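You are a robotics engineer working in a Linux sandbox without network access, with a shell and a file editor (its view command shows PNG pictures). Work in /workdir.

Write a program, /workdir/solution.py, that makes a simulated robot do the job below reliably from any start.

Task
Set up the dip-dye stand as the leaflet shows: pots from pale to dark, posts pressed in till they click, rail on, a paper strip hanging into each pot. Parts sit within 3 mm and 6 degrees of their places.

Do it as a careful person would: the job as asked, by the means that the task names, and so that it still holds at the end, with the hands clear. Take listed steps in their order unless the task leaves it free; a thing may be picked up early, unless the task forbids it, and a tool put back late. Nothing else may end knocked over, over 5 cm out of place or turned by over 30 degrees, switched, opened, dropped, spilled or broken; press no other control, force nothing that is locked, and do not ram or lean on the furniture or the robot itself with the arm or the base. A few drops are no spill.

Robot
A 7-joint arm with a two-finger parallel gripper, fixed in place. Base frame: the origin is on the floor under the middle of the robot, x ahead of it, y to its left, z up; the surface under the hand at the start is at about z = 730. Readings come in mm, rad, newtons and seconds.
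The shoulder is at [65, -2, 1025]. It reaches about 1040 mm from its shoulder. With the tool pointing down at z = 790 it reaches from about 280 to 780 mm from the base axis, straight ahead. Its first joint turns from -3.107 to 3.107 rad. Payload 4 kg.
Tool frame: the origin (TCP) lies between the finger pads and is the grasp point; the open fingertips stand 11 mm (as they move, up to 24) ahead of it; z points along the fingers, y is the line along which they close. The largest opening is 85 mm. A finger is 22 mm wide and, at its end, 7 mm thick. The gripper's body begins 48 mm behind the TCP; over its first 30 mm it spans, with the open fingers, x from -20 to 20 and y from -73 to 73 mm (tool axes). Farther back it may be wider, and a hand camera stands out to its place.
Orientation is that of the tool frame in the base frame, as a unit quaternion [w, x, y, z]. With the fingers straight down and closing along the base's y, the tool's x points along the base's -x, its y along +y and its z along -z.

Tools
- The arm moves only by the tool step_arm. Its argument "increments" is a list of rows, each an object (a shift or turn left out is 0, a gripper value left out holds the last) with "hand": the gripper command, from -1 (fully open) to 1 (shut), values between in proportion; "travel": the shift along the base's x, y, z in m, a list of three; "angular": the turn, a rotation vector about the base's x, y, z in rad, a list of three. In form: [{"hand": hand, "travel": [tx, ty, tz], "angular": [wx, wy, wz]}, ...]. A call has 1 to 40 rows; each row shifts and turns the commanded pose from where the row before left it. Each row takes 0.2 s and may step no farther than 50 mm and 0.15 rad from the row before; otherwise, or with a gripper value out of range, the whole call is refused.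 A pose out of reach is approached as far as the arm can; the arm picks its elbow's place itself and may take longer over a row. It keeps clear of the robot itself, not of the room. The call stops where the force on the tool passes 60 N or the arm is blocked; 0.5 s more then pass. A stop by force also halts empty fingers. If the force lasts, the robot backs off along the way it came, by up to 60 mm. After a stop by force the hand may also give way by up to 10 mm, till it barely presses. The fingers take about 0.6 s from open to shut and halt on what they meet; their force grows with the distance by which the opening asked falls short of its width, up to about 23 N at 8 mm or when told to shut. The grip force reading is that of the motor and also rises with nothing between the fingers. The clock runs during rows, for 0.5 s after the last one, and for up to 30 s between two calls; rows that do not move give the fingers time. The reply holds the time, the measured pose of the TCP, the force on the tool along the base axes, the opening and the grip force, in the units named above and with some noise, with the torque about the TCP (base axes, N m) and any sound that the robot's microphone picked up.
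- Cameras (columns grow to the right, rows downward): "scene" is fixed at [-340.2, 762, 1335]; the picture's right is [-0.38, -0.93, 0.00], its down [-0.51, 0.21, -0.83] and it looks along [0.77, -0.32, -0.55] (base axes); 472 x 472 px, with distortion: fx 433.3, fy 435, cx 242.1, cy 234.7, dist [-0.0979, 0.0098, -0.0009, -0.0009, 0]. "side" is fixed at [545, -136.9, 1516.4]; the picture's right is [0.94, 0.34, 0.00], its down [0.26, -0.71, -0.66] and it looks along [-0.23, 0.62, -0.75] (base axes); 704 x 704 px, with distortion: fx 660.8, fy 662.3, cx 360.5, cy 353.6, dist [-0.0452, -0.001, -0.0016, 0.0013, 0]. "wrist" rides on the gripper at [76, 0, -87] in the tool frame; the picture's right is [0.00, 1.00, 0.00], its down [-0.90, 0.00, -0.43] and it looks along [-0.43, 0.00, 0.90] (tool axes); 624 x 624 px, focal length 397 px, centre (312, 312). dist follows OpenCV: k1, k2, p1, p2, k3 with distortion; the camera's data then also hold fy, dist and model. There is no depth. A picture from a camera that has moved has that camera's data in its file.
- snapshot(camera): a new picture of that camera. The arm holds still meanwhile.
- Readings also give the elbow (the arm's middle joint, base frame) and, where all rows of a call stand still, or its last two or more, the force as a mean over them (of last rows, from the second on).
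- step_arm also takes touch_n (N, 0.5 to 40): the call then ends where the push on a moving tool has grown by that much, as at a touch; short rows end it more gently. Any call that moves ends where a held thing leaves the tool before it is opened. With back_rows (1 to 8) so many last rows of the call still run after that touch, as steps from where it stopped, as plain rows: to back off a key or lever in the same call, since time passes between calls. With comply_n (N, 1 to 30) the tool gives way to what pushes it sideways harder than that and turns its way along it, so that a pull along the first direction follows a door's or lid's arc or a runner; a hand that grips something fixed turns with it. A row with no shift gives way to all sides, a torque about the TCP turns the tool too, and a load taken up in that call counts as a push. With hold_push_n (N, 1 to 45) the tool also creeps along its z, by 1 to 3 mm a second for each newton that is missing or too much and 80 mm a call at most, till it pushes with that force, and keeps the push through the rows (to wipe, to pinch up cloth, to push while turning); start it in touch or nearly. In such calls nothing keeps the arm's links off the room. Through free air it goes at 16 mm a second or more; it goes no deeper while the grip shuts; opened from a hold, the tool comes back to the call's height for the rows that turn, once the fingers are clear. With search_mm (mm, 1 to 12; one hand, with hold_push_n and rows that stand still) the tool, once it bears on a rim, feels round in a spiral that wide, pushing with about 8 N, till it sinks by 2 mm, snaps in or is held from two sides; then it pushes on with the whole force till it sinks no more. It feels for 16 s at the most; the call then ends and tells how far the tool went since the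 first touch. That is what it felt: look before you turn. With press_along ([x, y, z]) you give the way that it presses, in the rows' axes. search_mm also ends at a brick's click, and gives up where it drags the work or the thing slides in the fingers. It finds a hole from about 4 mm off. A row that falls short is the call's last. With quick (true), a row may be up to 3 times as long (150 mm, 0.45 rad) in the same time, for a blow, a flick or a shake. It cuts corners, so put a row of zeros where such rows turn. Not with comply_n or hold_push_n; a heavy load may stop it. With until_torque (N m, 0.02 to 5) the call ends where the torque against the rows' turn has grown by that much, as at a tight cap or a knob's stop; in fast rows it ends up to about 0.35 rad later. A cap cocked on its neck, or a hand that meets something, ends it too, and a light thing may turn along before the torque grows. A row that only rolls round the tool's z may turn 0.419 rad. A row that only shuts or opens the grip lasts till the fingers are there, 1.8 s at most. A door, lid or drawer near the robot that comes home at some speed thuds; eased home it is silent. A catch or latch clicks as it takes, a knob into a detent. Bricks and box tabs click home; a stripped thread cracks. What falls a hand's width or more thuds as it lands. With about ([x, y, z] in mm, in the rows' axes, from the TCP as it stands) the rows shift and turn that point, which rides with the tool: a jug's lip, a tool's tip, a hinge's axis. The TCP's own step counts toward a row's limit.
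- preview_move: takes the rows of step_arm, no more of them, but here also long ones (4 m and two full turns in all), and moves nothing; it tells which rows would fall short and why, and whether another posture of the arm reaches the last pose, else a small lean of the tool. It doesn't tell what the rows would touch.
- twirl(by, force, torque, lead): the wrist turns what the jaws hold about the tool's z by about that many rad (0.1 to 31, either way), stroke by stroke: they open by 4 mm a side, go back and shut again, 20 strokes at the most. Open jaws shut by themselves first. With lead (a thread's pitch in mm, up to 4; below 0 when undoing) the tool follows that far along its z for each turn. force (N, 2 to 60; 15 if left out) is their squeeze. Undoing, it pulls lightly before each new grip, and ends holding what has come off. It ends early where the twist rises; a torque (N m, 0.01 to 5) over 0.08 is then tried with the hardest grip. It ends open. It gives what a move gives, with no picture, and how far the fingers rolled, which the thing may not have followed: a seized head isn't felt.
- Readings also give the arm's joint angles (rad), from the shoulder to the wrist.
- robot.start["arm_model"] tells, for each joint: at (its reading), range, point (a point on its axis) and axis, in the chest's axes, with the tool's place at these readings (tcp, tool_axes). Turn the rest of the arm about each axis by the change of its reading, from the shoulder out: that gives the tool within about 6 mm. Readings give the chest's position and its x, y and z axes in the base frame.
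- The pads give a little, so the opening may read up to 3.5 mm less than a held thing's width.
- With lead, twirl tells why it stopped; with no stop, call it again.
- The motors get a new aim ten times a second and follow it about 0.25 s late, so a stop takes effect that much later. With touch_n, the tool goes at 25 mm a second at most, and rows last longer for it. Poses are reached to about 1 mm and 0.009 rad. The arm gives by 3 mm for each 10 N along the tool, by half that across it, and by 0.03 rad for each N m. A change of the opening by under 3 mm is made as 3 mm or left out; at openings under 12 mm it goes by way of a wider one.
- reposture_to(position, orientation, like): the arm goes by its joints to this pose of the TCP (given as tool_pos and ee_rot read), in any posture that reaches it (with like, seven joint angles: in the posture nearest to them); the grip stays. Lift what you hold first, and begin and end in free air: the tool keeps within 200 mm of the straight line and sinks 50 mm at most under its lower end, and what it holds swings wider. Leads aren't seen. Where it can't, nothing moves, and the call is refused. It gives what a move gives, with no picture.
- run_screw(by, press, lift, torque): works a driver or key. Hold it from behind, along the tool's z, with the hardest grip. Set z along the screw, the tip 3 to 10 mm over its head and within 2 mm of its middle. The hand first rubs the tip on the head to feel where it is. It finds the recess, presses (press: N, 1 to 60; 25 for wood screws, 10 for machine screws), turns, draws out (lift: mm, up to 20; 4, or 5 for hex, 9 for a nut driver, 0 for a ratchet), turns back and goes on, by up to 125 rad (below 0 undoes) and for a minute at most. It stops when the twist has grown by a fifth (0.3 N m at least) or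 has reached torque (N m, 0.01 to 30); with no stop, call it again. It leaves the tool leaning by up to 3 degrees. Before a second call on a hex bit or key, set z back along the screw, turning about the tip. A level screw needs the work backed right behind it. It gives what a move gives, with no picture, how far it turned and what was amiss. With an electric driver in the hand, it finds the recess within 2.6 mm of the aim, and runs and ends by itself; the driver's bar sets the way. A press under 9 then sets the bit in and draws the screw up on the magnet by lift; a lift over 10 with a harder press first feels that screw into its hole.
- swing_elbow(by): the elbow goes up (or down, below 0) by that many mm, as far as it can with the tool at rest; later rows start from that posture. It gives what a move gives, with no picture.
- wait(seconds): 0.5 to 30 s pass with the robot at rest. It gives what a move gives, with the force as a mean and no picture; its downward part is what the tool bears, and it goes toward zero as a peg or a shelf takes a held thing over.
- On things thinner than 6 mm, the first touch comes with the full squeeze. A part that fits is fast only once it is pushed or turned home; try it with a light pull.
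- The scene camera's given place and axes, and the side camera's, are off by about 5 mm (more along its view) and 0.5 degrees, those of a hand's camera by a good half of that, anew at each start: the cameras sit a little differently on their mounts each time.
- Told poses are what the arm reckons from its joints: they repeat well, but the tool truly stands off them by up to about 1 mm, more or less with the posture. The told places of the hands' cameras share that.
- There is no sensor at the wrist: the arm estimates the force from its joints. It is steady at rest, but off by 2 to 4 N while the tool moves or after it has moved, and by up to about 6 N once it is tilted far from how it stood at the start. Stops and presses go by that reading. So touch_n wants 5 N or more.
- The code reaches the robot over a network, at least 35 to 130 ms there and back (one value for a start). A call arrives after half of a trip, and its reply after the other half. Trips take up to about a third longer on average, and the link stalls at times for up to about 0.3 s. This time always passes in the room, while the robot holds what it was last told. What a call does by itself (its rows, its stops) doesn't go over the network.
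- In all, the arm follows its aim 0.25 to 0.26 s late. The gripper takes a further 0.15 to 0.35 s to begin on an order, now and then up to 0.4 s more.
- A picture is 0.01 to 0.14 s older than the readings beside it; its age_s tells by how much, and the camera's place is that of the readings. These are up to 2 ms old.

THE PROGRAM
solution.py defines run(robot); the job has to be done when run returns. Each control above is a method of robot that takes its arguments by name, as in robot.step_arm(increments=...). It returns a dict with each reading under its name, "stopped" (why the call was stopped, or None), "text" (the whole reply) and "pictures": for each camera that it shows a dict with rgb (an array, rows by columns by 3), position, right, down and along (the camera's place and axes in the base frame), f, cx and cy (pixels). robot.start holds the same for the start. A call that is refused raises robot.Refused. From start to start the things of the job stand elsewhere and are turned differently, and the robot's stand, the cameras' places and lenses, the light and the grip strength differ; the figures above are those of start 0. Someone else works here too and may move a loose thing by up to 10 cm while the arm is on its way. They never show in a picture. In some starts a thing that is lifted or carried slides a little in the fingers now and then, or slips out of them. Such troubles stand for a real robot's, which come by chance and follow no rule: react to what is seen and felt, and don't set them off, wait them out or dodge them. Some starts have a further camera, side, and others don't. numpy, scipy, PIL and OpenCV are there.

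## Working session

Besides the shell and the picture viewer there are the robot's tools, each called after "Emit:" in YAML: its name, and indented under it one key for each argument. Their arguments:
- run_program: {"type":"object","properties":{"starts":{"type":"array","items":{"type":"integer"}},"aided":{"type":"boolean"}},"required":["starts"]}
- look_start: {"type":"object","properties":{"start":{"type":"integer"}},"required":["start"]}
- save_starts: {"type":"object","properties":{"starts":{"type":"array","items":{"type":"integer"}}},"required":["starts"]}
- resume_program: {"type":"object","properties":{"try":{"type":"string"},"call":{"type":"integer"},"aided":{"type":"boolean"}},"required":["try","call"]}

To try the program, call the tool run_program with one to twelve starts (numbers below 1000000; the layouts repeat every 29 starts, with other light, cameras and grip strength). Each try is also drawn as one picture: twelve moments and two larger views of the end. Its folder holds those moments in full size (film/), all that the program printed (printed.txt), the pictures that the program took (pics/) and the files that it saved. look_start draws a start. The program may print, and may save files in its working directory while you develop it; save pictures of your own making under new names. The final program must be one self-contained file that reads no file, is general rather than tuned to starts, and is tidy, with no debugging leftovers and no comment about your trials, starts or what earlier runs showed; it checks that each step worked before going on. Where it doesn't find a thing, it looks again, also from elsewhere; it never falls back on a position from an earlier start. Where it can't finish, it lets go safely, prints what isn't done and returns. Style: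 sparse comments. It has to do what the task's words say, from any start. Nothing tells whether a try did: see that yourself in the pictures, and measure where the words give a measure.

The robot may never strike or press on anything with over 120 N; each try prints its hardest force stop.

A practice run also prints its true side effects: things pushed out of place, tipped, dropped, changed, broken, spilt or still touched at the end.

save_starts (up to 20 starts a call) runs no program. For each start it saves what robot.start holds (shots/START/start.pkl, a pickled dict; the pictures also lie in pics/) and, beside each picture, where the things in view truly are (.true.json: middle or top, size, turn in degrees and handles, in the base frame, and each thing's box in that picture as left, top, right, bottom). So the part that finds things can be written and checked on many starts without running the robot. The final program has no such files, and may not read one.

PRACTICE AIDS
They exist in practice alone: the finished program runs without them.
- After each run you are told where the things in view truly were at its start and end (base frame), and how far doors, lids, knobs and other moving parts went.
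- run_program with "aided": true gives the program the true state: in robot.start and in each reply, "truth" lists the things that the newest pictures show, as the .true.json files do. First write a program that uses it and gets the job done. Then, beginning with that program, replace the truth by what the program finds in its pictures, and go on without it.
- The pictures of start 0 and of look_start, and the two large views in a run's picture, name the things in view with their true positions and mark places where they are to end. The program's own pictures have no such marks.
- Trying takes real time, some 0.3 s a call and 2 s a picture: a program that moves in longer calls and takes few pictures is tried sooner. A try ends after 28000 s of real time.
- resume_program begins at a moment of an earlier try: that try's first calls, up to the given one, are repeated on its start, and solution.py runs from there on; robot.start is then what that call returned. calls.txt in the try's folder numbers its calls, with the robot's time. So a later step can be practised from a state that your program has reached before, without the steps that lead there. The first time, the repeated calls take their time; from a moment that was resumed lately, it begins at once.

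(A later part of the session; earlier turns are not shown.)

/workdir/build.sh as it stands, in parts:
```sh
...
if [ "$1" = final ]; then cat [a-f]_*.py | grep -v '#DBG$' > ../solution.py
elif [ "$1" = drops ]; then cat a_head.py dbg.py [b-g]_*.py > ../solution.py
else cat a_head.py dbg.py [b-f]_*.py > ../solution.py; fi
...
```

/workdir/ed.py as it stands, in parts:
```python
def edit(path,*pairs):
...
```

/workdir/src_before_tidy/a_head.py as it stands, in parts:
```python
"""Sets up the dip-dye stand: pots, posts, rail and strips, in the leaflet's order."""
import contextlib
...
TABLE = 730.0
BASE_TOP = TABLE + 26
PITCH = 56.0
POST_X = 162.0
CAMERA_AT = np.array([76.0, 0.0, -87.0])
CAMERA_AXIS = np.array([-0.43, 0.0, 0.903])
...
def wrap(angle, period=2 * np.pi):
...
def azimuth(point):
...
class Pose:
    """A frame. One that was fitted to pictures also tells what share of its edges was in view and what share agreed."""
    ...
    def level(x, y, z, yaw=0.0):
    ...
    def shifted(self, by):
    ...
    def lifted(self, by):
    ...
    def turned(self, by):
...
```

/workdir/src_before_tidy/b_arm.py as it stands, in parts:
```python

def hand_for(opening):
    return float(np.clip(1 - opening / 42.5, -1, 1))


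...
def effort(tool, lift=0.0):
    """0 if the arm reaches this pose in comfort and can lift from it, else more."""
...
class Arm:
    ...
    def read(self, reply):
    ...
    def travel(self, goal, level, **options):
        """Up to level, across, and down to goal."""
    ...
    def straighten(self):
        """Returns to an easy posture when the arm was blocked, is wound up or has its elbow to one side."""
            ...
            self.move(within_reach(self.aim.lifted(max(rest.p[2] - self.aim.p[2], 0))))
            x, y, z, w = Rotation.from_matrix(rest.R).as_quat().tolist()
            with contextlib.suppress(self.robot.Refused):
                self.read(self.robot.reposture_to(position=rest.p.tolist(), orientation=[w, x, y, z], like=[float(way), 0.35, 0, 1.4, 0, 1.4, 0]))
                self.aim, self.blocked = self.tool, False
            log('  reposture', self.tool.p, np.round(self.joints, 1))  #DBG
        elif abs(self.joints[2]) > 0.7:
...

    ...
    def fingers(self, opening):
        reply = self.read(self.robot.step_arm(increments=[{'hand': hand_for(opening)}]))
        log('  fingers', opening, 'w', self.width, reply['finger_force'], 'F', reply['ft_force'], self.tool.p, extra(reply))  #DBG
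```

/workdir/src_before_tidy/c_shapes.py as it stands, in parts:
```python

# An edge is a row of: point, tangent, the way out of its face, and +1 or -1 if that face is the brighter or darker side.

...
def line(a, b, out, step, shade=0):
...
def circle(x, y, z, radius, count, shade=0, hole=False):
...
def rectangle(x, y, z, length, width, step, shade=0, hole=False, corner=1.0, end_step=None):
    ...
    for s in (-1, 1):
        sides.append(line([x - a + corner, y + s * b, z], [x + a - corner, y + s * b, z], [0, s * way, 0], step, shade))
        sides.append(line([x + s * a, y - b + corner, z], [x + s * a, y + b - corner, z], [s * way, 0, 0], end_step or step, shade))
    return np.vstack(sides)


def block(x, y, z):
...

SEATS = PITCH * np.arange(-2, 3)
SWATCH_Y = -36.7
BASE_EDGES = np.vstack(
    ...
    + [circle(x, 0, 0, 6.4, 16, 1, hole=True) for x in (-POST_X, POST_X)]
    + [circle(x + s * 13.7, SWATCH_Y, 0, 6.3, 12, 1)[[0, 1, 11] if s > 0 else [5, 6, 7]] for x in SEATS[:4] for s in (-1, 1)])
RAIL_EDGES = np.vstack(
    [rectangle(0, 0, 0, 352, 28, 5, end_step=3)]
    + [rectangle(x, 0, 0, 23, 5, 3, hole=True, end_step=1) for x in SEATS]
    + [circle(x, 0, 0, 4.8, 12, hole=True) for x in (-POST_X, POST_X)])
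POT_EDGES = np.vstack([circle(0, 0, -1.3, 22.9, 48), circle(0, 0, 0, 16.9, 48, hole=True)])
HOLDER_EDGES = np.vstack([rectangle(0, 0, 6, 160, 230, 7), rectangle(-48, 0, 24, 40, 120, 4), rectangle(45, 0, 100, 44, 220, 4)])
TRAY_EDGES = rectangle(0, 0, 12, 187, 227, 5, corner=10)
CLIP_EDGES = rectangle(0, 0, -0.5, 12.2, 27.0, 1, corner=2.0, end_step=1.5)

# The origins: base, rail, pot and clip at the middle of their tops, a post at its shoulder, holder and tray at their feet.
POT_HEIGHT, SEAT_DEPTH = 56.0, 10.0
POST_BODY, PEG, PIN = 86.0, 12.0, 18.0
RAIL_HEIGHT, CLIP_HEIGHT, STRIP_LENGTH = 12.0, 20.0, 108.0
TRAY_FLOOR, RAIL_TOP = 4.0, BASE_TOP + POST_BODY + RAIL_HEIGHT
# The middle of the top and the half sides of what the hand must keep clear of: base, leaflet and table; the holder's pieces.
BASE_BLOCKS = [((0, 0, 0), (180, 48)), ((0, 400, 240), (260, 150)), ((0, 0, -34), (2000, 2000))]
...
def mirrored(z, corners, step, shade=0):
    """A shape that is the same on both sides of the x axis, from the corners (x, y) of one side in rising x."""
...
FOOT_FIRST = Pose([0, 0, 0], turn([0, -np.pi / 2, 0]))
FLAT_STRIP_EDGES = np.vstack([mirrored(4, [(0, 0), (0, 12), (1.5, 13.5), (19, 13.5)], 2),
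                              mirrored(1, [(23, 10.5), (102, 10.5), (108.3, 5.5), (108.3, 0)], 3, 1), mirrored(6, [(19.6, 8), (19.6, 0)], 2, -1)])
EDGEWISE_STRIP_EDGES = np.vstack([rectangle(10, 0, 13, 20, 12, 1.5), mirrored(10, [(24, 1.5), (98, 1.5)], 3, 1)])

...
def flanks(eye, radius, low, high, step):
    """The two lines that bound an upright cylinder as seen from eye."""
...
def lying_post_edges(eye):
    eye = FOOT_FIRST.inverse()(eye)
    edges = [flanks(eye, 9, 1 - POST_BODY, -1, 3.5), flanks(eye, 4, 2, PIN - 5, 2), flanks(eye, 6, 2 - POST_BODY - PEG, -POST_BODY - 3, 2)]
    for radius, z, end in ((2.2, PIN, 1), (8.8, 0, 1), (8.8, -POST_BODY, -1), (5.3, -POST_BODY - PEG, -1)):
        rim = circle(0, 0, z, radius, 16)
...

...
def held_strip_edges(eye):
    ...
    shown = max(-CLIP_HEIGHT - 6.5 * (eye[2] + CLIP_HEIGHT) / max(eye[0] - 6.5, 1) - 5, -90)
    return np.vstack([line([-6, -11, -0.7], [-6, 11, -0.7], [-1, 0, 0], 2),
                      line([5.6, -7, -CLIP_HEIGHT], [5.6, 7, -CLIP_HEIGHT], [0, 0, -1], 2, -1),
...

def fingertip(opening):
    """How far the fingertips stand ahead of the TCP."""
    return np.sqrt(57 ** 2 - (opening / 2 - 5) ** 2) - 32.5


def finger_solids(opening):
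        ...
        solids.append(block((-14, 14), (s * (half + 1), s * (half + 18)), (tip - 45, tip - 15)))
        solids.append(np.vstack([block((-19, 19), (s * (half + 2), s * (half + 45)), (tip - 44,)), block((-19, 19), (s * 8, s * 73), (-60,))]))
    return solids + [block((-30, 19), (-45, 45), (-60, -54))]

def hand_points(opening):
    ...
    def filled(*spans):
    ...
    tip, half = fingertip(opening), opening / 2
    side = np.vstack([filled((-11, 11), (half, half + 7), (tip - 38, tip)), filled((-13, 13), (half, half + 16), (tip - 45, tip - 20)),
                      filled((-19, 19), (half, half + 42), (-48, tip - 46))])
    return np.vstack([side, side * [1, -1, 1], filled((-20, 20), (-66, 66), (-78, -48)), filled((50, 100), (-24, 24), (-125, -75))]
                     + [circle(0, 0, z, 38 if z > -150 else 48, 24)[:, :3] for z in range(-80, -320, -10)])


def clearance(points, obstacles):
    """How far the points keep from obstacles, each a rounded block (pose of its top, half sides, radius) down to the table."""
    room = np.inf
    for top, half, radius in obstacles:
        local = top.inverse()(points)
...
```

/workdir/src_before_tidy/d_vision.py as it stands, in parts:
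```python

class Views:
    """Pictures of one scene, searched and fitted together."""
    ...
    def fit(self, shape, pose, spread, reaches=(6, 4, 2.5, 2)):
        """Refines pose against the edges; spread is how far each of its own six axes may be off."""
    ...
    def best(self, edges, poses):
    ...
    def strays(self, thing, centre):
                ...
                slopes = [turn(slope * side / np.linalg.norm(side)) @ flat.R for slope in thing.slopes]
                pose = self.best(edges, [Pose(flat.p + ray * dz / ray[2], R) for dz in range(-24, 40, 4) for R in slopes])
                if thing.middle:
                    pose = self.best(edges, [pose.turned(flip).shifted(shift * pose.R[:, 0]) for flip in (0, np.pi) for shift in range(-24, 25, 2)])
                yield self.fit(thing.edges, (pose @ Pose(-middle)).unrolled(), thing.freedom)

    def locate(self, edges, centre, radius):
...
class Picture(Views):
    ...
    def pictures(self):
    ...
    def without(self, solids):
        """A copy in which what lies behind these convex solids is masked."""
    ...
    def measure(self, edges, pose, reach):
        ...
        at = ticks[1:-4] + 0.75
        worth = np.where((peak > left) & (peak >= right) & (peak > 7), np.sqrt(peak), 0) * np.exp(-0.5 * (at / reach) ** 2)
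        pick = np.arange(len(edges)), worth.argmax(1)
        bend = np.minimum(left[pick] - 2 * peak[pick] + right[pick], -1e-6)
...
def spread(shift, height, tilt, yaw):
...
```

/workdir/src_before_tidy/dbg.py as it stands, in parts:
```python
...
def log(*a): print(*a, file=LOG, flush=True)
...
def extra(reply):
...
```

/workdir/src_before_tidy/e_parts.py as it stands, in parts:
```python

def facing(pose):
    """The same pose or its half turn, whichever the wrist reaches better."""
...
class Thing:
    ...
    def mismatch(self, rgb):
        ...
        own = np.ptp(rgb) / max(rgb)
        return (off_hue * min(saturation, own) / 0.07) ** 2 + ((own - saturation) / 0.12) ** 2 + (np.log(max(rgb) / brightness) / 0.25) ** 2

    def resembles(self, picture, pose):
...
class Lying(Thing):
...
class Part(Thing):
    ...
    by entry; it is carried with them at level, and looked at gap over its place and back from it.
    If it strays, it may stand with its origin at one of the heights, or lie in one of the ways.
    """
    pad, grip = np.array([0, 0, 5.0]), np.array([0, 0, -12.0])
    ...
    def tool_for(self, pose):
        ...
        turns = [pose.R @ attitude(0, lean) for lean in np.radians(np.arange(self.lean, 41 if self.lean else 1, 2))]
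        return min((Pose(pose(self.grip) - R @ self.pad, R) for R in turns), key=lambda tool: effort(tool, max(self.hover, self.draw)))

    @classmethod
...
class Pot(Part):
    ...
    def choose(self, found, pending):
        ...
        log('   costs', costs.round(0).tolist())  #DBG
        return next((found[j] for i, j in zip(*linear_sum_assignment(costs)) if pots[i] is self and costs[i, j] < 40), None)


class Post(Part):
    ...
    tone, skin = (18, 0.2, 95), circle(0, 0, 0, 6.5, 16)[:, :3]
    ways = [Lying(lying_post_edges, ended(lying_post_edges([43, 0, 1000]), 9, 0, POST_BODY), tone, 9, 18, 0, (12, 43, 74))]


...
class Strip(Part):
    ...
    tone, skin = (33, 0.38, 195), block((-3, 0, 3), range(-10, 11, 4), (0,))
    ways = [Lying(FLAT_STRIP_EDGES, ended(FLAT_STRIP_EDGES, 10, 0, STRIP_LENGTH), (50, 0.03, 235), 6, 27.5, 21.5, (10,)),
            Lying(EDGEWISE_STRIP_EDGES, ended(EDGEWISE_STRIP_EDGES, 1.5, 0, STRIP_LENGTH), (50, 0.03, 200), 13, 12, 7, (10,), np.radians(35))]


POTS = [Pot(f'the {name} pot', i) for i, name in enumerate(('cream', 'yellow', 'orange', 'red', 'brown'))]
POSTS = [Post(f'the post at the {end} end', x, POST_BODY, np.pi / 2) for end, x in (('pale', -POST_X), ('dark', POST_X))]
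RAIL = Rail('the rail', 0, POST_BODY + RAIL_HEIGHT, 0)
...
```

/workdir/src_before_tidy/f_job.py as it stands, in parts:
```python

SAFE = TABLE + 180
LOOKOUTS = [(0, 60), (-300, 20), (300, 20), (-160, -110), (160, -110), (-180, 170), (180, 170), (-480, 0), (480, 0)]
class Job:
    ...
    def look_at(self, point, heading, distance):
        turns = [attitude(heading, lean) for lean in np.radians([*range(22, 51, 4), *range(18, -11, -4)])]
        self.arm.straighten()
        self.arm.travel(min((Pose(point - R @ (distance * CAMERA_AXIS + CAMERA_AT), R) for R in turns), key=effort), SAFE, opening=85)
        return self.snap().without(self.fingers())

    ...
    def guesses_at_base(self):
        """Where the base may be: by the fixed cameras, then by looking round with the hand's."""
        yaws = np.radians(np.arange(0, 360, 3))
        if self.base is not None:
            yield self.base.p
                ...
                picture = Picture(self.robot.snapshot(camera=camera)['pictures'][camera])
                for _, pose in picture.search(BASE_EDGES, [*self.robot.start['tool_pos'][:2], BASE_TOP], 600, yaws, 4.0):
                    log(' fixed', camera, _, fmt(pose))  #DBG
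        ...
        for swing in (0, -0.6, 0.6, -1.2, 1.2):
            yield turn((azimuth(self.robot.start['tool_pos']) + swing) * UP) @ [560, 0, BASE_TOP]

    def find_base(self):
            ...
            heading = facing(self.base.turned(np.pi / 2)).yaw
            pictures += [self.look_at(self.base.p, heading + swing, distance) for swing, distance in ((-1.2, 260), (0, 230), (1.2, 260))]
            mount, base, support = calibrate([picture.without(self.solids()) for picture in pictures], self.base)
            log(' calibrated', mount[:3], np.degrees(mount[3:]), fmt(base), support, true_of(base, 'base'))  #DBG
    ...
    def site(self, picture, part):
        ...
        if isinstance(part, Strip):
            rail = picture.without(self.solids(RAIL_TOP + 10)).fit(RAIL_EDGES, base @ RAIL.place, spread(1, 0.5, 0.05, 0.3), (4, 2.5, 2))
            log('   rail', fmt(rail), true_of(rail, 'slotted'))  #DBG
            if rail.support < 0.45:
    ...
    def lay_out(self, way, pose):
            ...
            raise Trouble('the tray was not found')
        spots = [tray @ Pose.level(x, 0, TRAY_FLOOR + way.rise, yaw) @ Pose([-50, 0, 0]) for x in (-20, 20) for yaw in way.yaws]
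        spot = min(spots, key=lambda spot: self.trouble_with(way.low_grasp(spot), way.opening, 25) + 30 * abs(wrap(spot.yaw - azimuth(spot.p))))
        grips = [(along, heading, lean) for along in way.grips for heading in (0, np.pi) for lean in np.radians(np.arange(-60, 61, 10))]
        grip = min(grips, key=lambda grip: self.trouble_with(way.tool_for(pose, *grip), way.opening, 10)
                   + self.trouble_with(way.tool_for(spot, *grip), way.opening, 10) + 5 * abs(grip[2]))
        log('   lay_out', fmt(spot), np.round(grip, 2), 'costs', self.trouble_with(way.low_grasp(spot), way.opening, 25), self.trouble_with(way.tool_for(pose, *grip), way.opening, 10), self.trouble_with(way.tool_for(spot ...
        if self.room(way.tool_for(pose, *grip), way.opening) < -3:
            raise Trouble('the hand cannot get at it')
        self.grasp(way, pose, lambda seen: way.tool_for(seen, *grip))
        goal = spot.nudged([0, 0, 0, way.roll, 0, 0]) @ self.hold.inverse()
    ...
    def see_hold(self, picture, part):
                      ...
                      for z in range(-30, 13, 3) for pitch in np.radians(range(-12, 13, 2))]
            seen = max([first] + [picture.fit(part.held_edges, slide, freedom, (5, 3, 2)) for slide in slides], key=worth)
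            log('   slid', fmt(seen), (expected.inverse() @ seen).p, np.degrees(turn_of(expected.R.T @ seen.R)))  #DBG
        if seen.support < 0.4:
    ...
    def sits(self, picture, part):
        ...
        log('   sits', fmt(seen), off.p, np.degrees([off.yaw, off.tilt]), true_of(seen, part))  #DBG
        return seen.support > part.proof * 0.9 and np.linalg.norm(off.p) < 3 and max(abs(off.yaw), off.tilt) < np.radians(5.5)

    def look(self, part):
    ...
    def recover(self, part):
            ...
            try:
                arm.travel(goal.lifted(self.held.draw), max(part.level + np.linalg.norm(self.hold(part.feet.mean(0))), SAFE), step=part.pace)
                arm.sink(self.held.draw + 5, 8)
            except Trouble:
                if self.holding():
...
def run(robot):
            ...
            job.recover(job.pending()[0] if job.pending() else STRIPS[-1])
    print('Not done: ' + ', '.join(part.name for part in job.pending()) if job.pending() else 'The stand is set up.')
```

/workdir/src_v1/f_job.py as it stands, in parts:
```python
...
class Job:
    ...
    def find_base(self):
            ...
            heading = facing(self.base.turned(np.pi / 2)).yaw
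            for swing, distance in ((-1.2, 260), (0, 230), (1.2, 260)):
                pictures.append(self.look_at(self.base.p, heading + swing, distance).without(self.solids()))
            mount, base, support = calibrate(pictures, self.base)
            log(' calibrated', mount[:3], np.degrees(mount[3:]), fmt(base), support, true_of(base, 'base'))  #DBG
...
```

```bash
cd /workdir && python - <<'EOF'
from ed import edit
import re
edit('a_head.py',
('''"""Sets up the dip-dye stand: pots, posts, rail and strips, in the leaflet's order."""''',
'''"""Sets up the dip-dye stand: pots, posts, rail and strips, in the leaflet's order. Units are mm, rad and N."""'''))
edit('b_arm.py',
("""def hand_for(opening):""","""# ---- The arm

def hand_for(opening):"""),
("""            x, y, z, w = Rotation.from_matrix(rest.R).as_quat().tolist()
            with contextlib.suppress(self.robot.Refused):
                self.read(self.robot.reposture_to(position=rest.p.tolist(), orientation=[w, x, y, z], like=[float(way), 0.35, 0, 1.4, 0, 1.4, 0]))
""","""            x, y, z, w = Rotation.from_matrix(rest.R).as_quat().tolist()
            joints = [float(way), 0.35, 0, 1.4, 0, 1.4, 0]
            with contextlib.suppress(self.robot.Refused):
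                self.read(self.robot.reposture_to(position=rest.p.tolist(), orientation=[w, x, y, z], like=joints))
"""),
("""        reply = self.read(self.robot.step_arm(increments=[{'hand': hand_for(opening)}]))
""","""        self.read(self.robot.step_arm(increments=[{'hand': hand_for(opening)}]))
"""),
("""        log('  fingers', opening, 'w', self.width, reply['finger_force'], 'F', reply['ft_force'], self.tool.p, extra(reply))  #DBG""",
"""        log('  fingers', opening, 'w', self.width, self.tool.p)  #DBG"""))
edit('c_shapes.py',
("# An edge is a row of: point, tangent, the way out of its face, and +1 or -1 if that face is the brighter or darker side.",
"# ---- Shapes\n# An edge is a row of: point, tangent, the way out of its face, and +1 or -1 if that face is the brighter or darker."),
("""        sides.append(line([x - a + corner, y + s * b, z], [x + a - corner, y + s * b, z], [0, s * way, 0], step, shade))
        sides.append(line([x + s * a, y - b + corner, z], [x + s * a, y + b - corner, z], [s * way, 0, 0], end_step or step, shade))
""","""        side, end = y + s * b, x + s * a
        sides += [line([x - a + corner, side, z], [x + a - corner, side, z], [0, s * way, 0], step, shade),
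                  line([end, y - b + corner, z], [end, y + b - corner, z], [s * way, 0, 0], end_step or step, shade)]
"""),
("""[5, 6, 7]] for x in SEATS[:4] for s in (-1, 1)])""","""[5, 6, 7]]
       for x in SEATS[:4] for s in (-1, 1)])"""),
("""HOLDER_EDGES = np.vstack([rectangle(0, 0, 6, 160, 230, 7), rectangle(-48, 0, 24, 40, 120, 4), rectangle(45, 0, 100, 44, 220, 4)])""",
"""HOLDER_EDGES = np.vstack(
    [rectangle(0, 0, 6, 160, 230, 7), rectangle(-48, 0, 24, 40, 120, 4), rectangle(45, 0, 100, 44, 220, 4)])"""),
(("# The origins: base","POT_HEIGHT, SEAT"),""),
("""SEATS = PITCH * np.arange(-2, 3)
""","""# Origins: the middle of the top of base, rail, pot and clip; a post's shoulder; the foot of holder and tray.
SEATS = PITCH * np.arange(-2, 3)
"""),
("# The middle of the top and the half sides of what the hand must keep clear of: base, leaflet and table; the holder's pieces.",
 "# What the hand keeps clear of, each by the middle of its top and its half sides: base, leaflet, table, holder."),
("""FLAT_STRIP_EDGES = np.vstack([mirrored(4, [(0, 0), (0, 12), (1.5, 13.5), (19, 13.5)], 2),
                              mirrored(1, [(23, 10.5), (102, 10.5), (108.3, 5.5), (108.3, 0)], 3, 1), mirrored(6, [(19.6, 8), (19.6, 0)], 2, -1)])""",
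"""FLAT_STRIP_EDGES = np.vstack([mirrored(4, [(0, 0), (0, 12), (1.5, 13.5), (19, 13.5)], 2),
                              mirrored(1, [(23, 10.5), (102, 10.5), (108.3, 5.5), (108.3, 0)], 3, 1),
                              mirrored(6, [(19.6, 8), (19.6, 0)], 2, -1)])"""),
("""flanks(eye, 4, 2, PIN - 5, 2), flanks(eye, 6,""","""flanks(eye, 4, 2, PIN - 5, 2),
             flanks(eye, 6,"""),
(("    return np.vstack([line([-6, -11, -0.7]","\n\n\ndef fingertip"),
"""    tip = -STRIP_LENGTH
    return np.vstack([line([-6, -11, -0.7], [-6, 11, -0.7], [-1, 0, 0], 2),
                      line([5.6, -7, -CLIP_HEIGHT], [5.6, 7, -CLIP_HEIGHT], [0, 0, -1], 2, -1),
                      line([1, -4, tip], [1, 4, tip], [0, 0, -1], 0.7)]
                     + [line([0.5, s * 10.05, tip + 10], [0.5, s * 10.05, shown], [0, s, 0], 4) for s in (-1, 1)]
                     + [line([0.7, s * 5.8, tip + 0.8], [0.7, s * 9.2, tip + 4.2], [0, s, -1], 0.8) for s in (-1, 1)])"""),
("""(tip - 44,)), block((-19, 19), (s * 8, s * 73), (-60,))]))""","""(tip - 44,)),
                                 block((-19, 19), (s * 8, s * 73), (-60,))]))"""),
(("    side = np.vstack([filled","\n\n\ndef clearance"),
"""    side = np.vstack([filled((-11, 11), (half, half + 7), (tip - 38, tip)),
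                      filled((-13, 13), (half, half + 16), (tip - 45, tip - 20)),
                      filled((-19, 19), (half, half + 42), (-48, tip - 46))])
    body, camera = filled((-20, 20), (-66, 66), (-78, -48)), filled((50, 100), (-24, 24), (-125, -75))
    wrist = [circle(0, 0, z, 38 if z > -150 else 48, 24)[:, :3] for z in range(-80, -320, -10)]
    return np.vstack([side, side * [1, -1, 1], body, camera, *wrist])"""),
('''"""How far the points keep from obstacles, each a rounded block (pose of its top, half sides, radius) down to the table."""''',
'''"""How far the points keep from obstacles, each a rounded block: pose of its top, half sides and radius."""'''))
edit('d_vision.py',
("class Views:","# ---- Seeing\n\nclass Views:"),
("""                pose = self.best(edges, [Pose(flat.p + ray * dz / ray[2], R) for dz in range(-24, 40, 4) for R in slopes])
""","""                middles = [flat.p + ray * dz / ray[2] for dz in range(-24, 40, 4)]
                pose = self.best(edges, [Pose(p, R) for p in middles for R in slopes])
"""),
("""                    pose = self.best(edges, [pose.turned(flip).shifted(shift * pose.R[:, 0]) for flip in (0, np.pi) for shift in range(-24, 25, 2)])
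""","""                    pose = self.best(edges, [pose.turned(flip).shifted(shift * pose.R[:, 0])
                                             for flip in (0, np.pi) for shift in range(-24, 25, 2)])
"""),
("""        worth = np.where((peak > left) & (peak >= right) & (peak > 7), np.sqrt(peak), 0) * np.exp(-0.5 * (at / reach) ** 2)
""","""        worth = ((peak > left) & (peak >= right) & (peak > 7)) * np.sqrt(peak) * np.exp(-0.5 * (at / reach) ** 2)
"""))
edit('e_parts.py',
("def facing(pose):","# ---- The parts\n\ndef facing(pose):"),
("""        return (off_hue * min(saturation, own) / 0.07) ** 2 + ((own - saturation) / 0.12) ** 2 + (np.log(max(rgb) / brightness) / 0.25) ** 2
""","""        return ((off_hue * min(saturation, own) / 0.07) ** 2 + ((own - saturation) / 0.12) ** 2
                + (np.log(max(rgb) / brightness) / 0.25) ** 2)
"""),
("""        return min((Pose(pose(self.grip) - R @ self.pad, R) for R in turns), key=lambda tool: effort(tool, max(self.hover, self.draw)))
""","""        tools = [Pose(pose(self.grip) - R @ self.pad, R) for R in turns]
        return min(tools, key=lambda tool: effort(tool, max(self.hover, self.draw)))
"""),
("""        return next((found[j] for i, j in zip(*linear_sum_assignment(costs)) if pots[i] is self and costs[i, j] < 40), None)
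""","""        pairs = zip(*linear_sum_assignment(costs))
        return next((found[j] for i, j in pairs if pots[i] is self and costs[i, j] < 40), None)
"""),
("""0, POST_BODY), tone, 9, 18, 0, (12, 43, 74))]""","""0, POST_BODY), tone,
                  rise=9, width=18, squeeze=0, grips=(12, 43, 74))]"""),
("""(50, 0.03, 235), 6, 27.5, 21.5, (10,)),""","""(50, 0.03, 235),
                  rise=6, width=27.5, squeeze=21.5, grips=(10,)),"""),
("""(50, 0.03, 200), 13, 12, 7, (10,), np.radians(35))]""","""(50, 0.03, 200),
                  rise=13, width=12, squeeze=7, grips=(10,), roll=np.radians(35))]"""),
("""POSTS = [Post(f'the post at the {end} end', x, POST_BODY, np.pi / 2) for end, x in (('pale', -POST_X), ('dark', POST_X))]""",
"""POSTS = [Post('the left post', -POST_X, POST_BODY, np.pi / 2), Post('the right post', POST_X, POST_BODY, np.pi / 2)]"""),
("""    If it strays, it may stand with its origin at one of the heights, or lie in one of the ways.
""","""    It is first looked for round home, in the base's frame, or as stored in the holder's.
    If it strays, it may stand with its origin at one of the heights, or lie in one of the ways.
"""))
edit('f_job.py',
("SAFE = TABLE + 180","# ---- The job\n\nSAFE = TABLE + 180"),
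("""        self.arm.straighten()
        self.arm.travel(min((Pose(point - R @ (distance * CAMERA_AXIS + CAMERA_AT), R) for R in turns), key=effort), SAFE, opening=85)
""","""        tools = [Pose(point - R @ (distance * CAMERA_AXIS + CAMERA_AT), R) for R in turns]
        self.arm.straighten()
        self.arm.travel(min(tools, key=effort), SAFE, opening=85)
"""),
("""        yaws = np.radians(np.arange(0, 360, 3))
        if self.base is not None:""","""        start, yaws = self.robot.start['tool_pos'], np.radians(np.arange(0, 360, 3))
        if self.base is not None:"""),
("""[*self.robot.start['tool_pos'][:2], BASE_TOP]""","""[*start[:2], BASE_TOP]"""),
("""azimuth(self.robot.start['tool_pos'])""","""azimuth(start)"""),
("""            pictures += [self.look_at(self.base.p, heading + swing, distance) for swing, distance in ((-1.2, 260), (0, 230), (1.2, 260))]
""","""            for swing, distance in ((-1.2, 260), (0, 230), (1.2, 260)):
                pictures.append(self.look_at(self.base.p, heading + swing, distance))
"""),
("""            rail = picture.without(self.solids(RAIL_TOP + 10)).fit(RAIL_EDGES, base @ RAIL.place, spread(1, 0.5, 0.05, 0.3), (4, 2.5, 2))
""","""            picture = picture.without(self.solids(RAIL_TOP + 10))
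            rail = picture.fit(RAIL_EDGES, base @ RAIL.place, spread(1, 0.5, 0.05, 0.3), (4, 2.5, 2))
"""),
(("        spots = [tray @","        log('   lay_out'"),
"""        spots = [tray @ Pose.level(x, 0, TRAY_FLOOR + way.rise, yaw) @ Pose([-50, 0, 0])
                 for x in (-20, 20) for yaw in way.yaws]
        spot = min(spots, key=lambda spot: self.trouble_with(way.low_grasp(spot), way.opening, 25)
                   + 30 * abs(wrap(spot.yaw - azimuth(spot.p))))
        leans = np.radians(np.arange(-60, 61, 10))
        grips = [(along, heading, lean) for along in way.grips for heading in (0, np.pi) for lean in leans]
        grip = min(grips, key=lambda grip: self.trouble_with(way.tool_for(pose, *grip), way.opening, 10)
                   + self.trouble_with(way.tool_for(spot, *grip), way.opening, 10) + 5 * abs(grip[2]))
"""),
("""            seen = max([first] + [picture.fit(part.held_edges, slide, freedom, (5, 3, 2)) for slide in slides], key=worth)
""","""            fits = [picture.fit(part.held_edges, slide, freedom, (5, 3, 2)) for slide in slides]
            seen = max([first, *fits], key=worth)
"""),
("""        return seen.support > part.proof * 0.9 and np.linalg.norm(off.p) < 3 and max(abs(off.yaw), off.tilt) < np.radians(5.5)
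""","""        true = np.linalg.norm(off.p) < 3 and max(abs(off.yaw), off.tilt) < np.radians(5.5)
        return true and seen.support > part.proof * 0.9
""".replace('true','near')),
("""            try:
                arm.travel(goal.lifted(self.held.draw), max(part.level + np.linalg.norm(self.hold(part.feet.mean(0))), SAFE), step=part.pace)
""","""            level = max(part.level + np.linalg.norm(self.hold(part.feet.mean(0))), SAFE)
            try:
                arm.travel(goal.lifted(self.held.draw), level, step=part.pace)
"""),
("""    print('Not done: ' + ', '.join(part.name for part in job.pending()) if job.pending() else 'The stand is set up.')""",
"""    undone = ', '.join(part.name for part in job.pending())
    print(f'Not done: {undone}' if undone else 'The stand is set up.')"""))
for f in 'a_head b_arm c_shapes d_vision e_parts f_job'.split():
    s=open(f'src/{f}.py').read().strip('\n')
    open(f'src/{f}.py','w').write(('' if f=='a_head' else '\n\n')+s+'\n')
EOF
./build.sh final; awk 'length>120{print FILENAME": "FNR": "length}' solution.py; grep -n -A3 -B3 -- '# ----' solution.py; sed -n '/^# Origins/,/^def mirrored/p' solution.py
```

```text
1278 /workdir/solution.py
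104-        return np.arccos(np.clip(self.R[2, 2], -1, 1))
105-
106-
107:# ---- The arm
108-
109-def hand_for(opening):
110-    return float(np.clip(1 - opening / 42.5, -1, 1))
--
236-        self.read(self.robot.step_arm(increments=[{'hand': hand_for(opening)}]))
237-
238-
239:# ---- Shapes
240-# An edge is a row of: point, tangent, the way out of its face, and +1 or -1 if that face is the brighter or darker.
241-
242-def edge_rows(points, tangents, outs, shade):
--
434-    return room
435-
436-
437:# ---- Seeing
438-
439-class Views:
440-    """Pictures of one scene, searched and fitted together."""
--
668-    return state[:6], base.nudged(state[6:12]), min(support)
669-
670-
671:# ---- The parts
672-
673-def facing(pose):
674-    """The same pose or its half turn, whichever the wrist reaches better."""
--
854-PARTS = [*POTS, *POSTS, RAIL, *STRIPS]
855-
856-
857:# ---- The job
858-
859-SAFE = TABLE + 180
860-LOOKOUTS = [(0, 60), (-300, 20), (300, 20), (-160, -110), (160, -110), (-180, 170), (180, 170), (-480, 0), (480, 0)]
# Origins: the middle of the top of base, rail, pot and clip; a post's shoulder; the foot of holder and tray.
SEATS = PITCH * np.arange(-2, 3)
SWATCH_Y = -36.7
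BASE_EDGES = np.vstack(
    [rectangle(0, 0, 0, 360, 96, 6, 1, end_step=3), rectangle(0, SWATCH_Y, 0, 350.4, 17.8, 8, -1, end_step=3)]
    + [circle(x, 0, 0, 22.9, 28, 1, hole=True) for x in SEATS]
    + [circle(x, 0, 0, 6.4, 16, 1, hole=True) for x in (-POST_X, POST_X)]
    + [circle(x + s * 13.7, SWATCH_Y, 0, 6.3, 12, 1)[[0, 1, 11] if s > 0 else [5, 6, 7]]
       for x in SEATS[:4] for s in (-1, 1)])
RAIL_EDGES = np.vstack(
    [rectangle(0, 0, 0, 352, 28, 5, end_step=3)]
    + [rectangle(x, 0, 0, 23, 5, 3, hole=True, end_step=1) for x in SEATS]
    + [circle(x, 0, 0, 4.8, 12, hole=True) for x in (-POST_X, POST_X)])
POT_EDGES = np.vstack([circle(0, 0, -1.3, 22.9, 48), circle(0, 0, 0, 16.9, 48, hole=True)])
HOLDER_EDGES = np.vstack(
    [rectangle(0, 0, 6, 160, 230, 7), rectangle(-48, 0, 24, 40, 120, 4), rectangle(45, 0, 100, 44, 220, 4)])
TRAY_EDGES = rectangle(0, 0, 12, 187, 227, 5, corner=10)
CLIP_EDGES = rectangle(0, 0, -0.5, 12.2, 27.0, 1, corner=2.0, end_step=1.5)

POT_HEIGHT, SEAT_DEPTH = 56.0, 10.0
POST_BODY, PEG, PIN = 86.0, 12.0, 18.0
RAIL_HEIGHT, CLIP_HEIGHT, STRIP_LENGTH = 12.0, 20.0, 108.0
TRAY_FLOOR, RAIL_TOP = 4.0, BASE_TOP + POST_BODY + RAIL_HEIGHT
# What the hand keeps clear of, each by the middle of its top and its half sides: base, leaflet, table, holder.
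BASE_BLOCKS = [((0, 0, 0), (180, 48)), ((0, 400, 240), (260, 150)), ((0, 0, -34), (2000, 2000))]
HOLDER_BLOCKS = [((0, 0, 6), (80, 115)), ((-48, 0, 24), (20, 60)), ((45, 0, 100), (22, 110))]
STORED_STRIPS_BLOCK = (45, 0, 120), (14, 90)
POT_SOLID = cylinder(24, -POT_HEIGHT, 0)
POST_SOLID = np.vstack([cylinder(10, -POST_BODY, 0), cylinder(5, 0, PIN)])
RAIL_SOLID = block((-177, 177), (-15, 15), (-RAIL_HEIGHT, 0))
CLIP_SOLID = block((-8, 8), (-15.5, 15.5), (-CLIP_HEIGHT, 0))
BLADE_SOLID = block((-2, 2), (-11, 11), (-STRIP_LENGTH, -CLIP_HEIGHT))


def mirrored(z, corners, step, shade=0):
```

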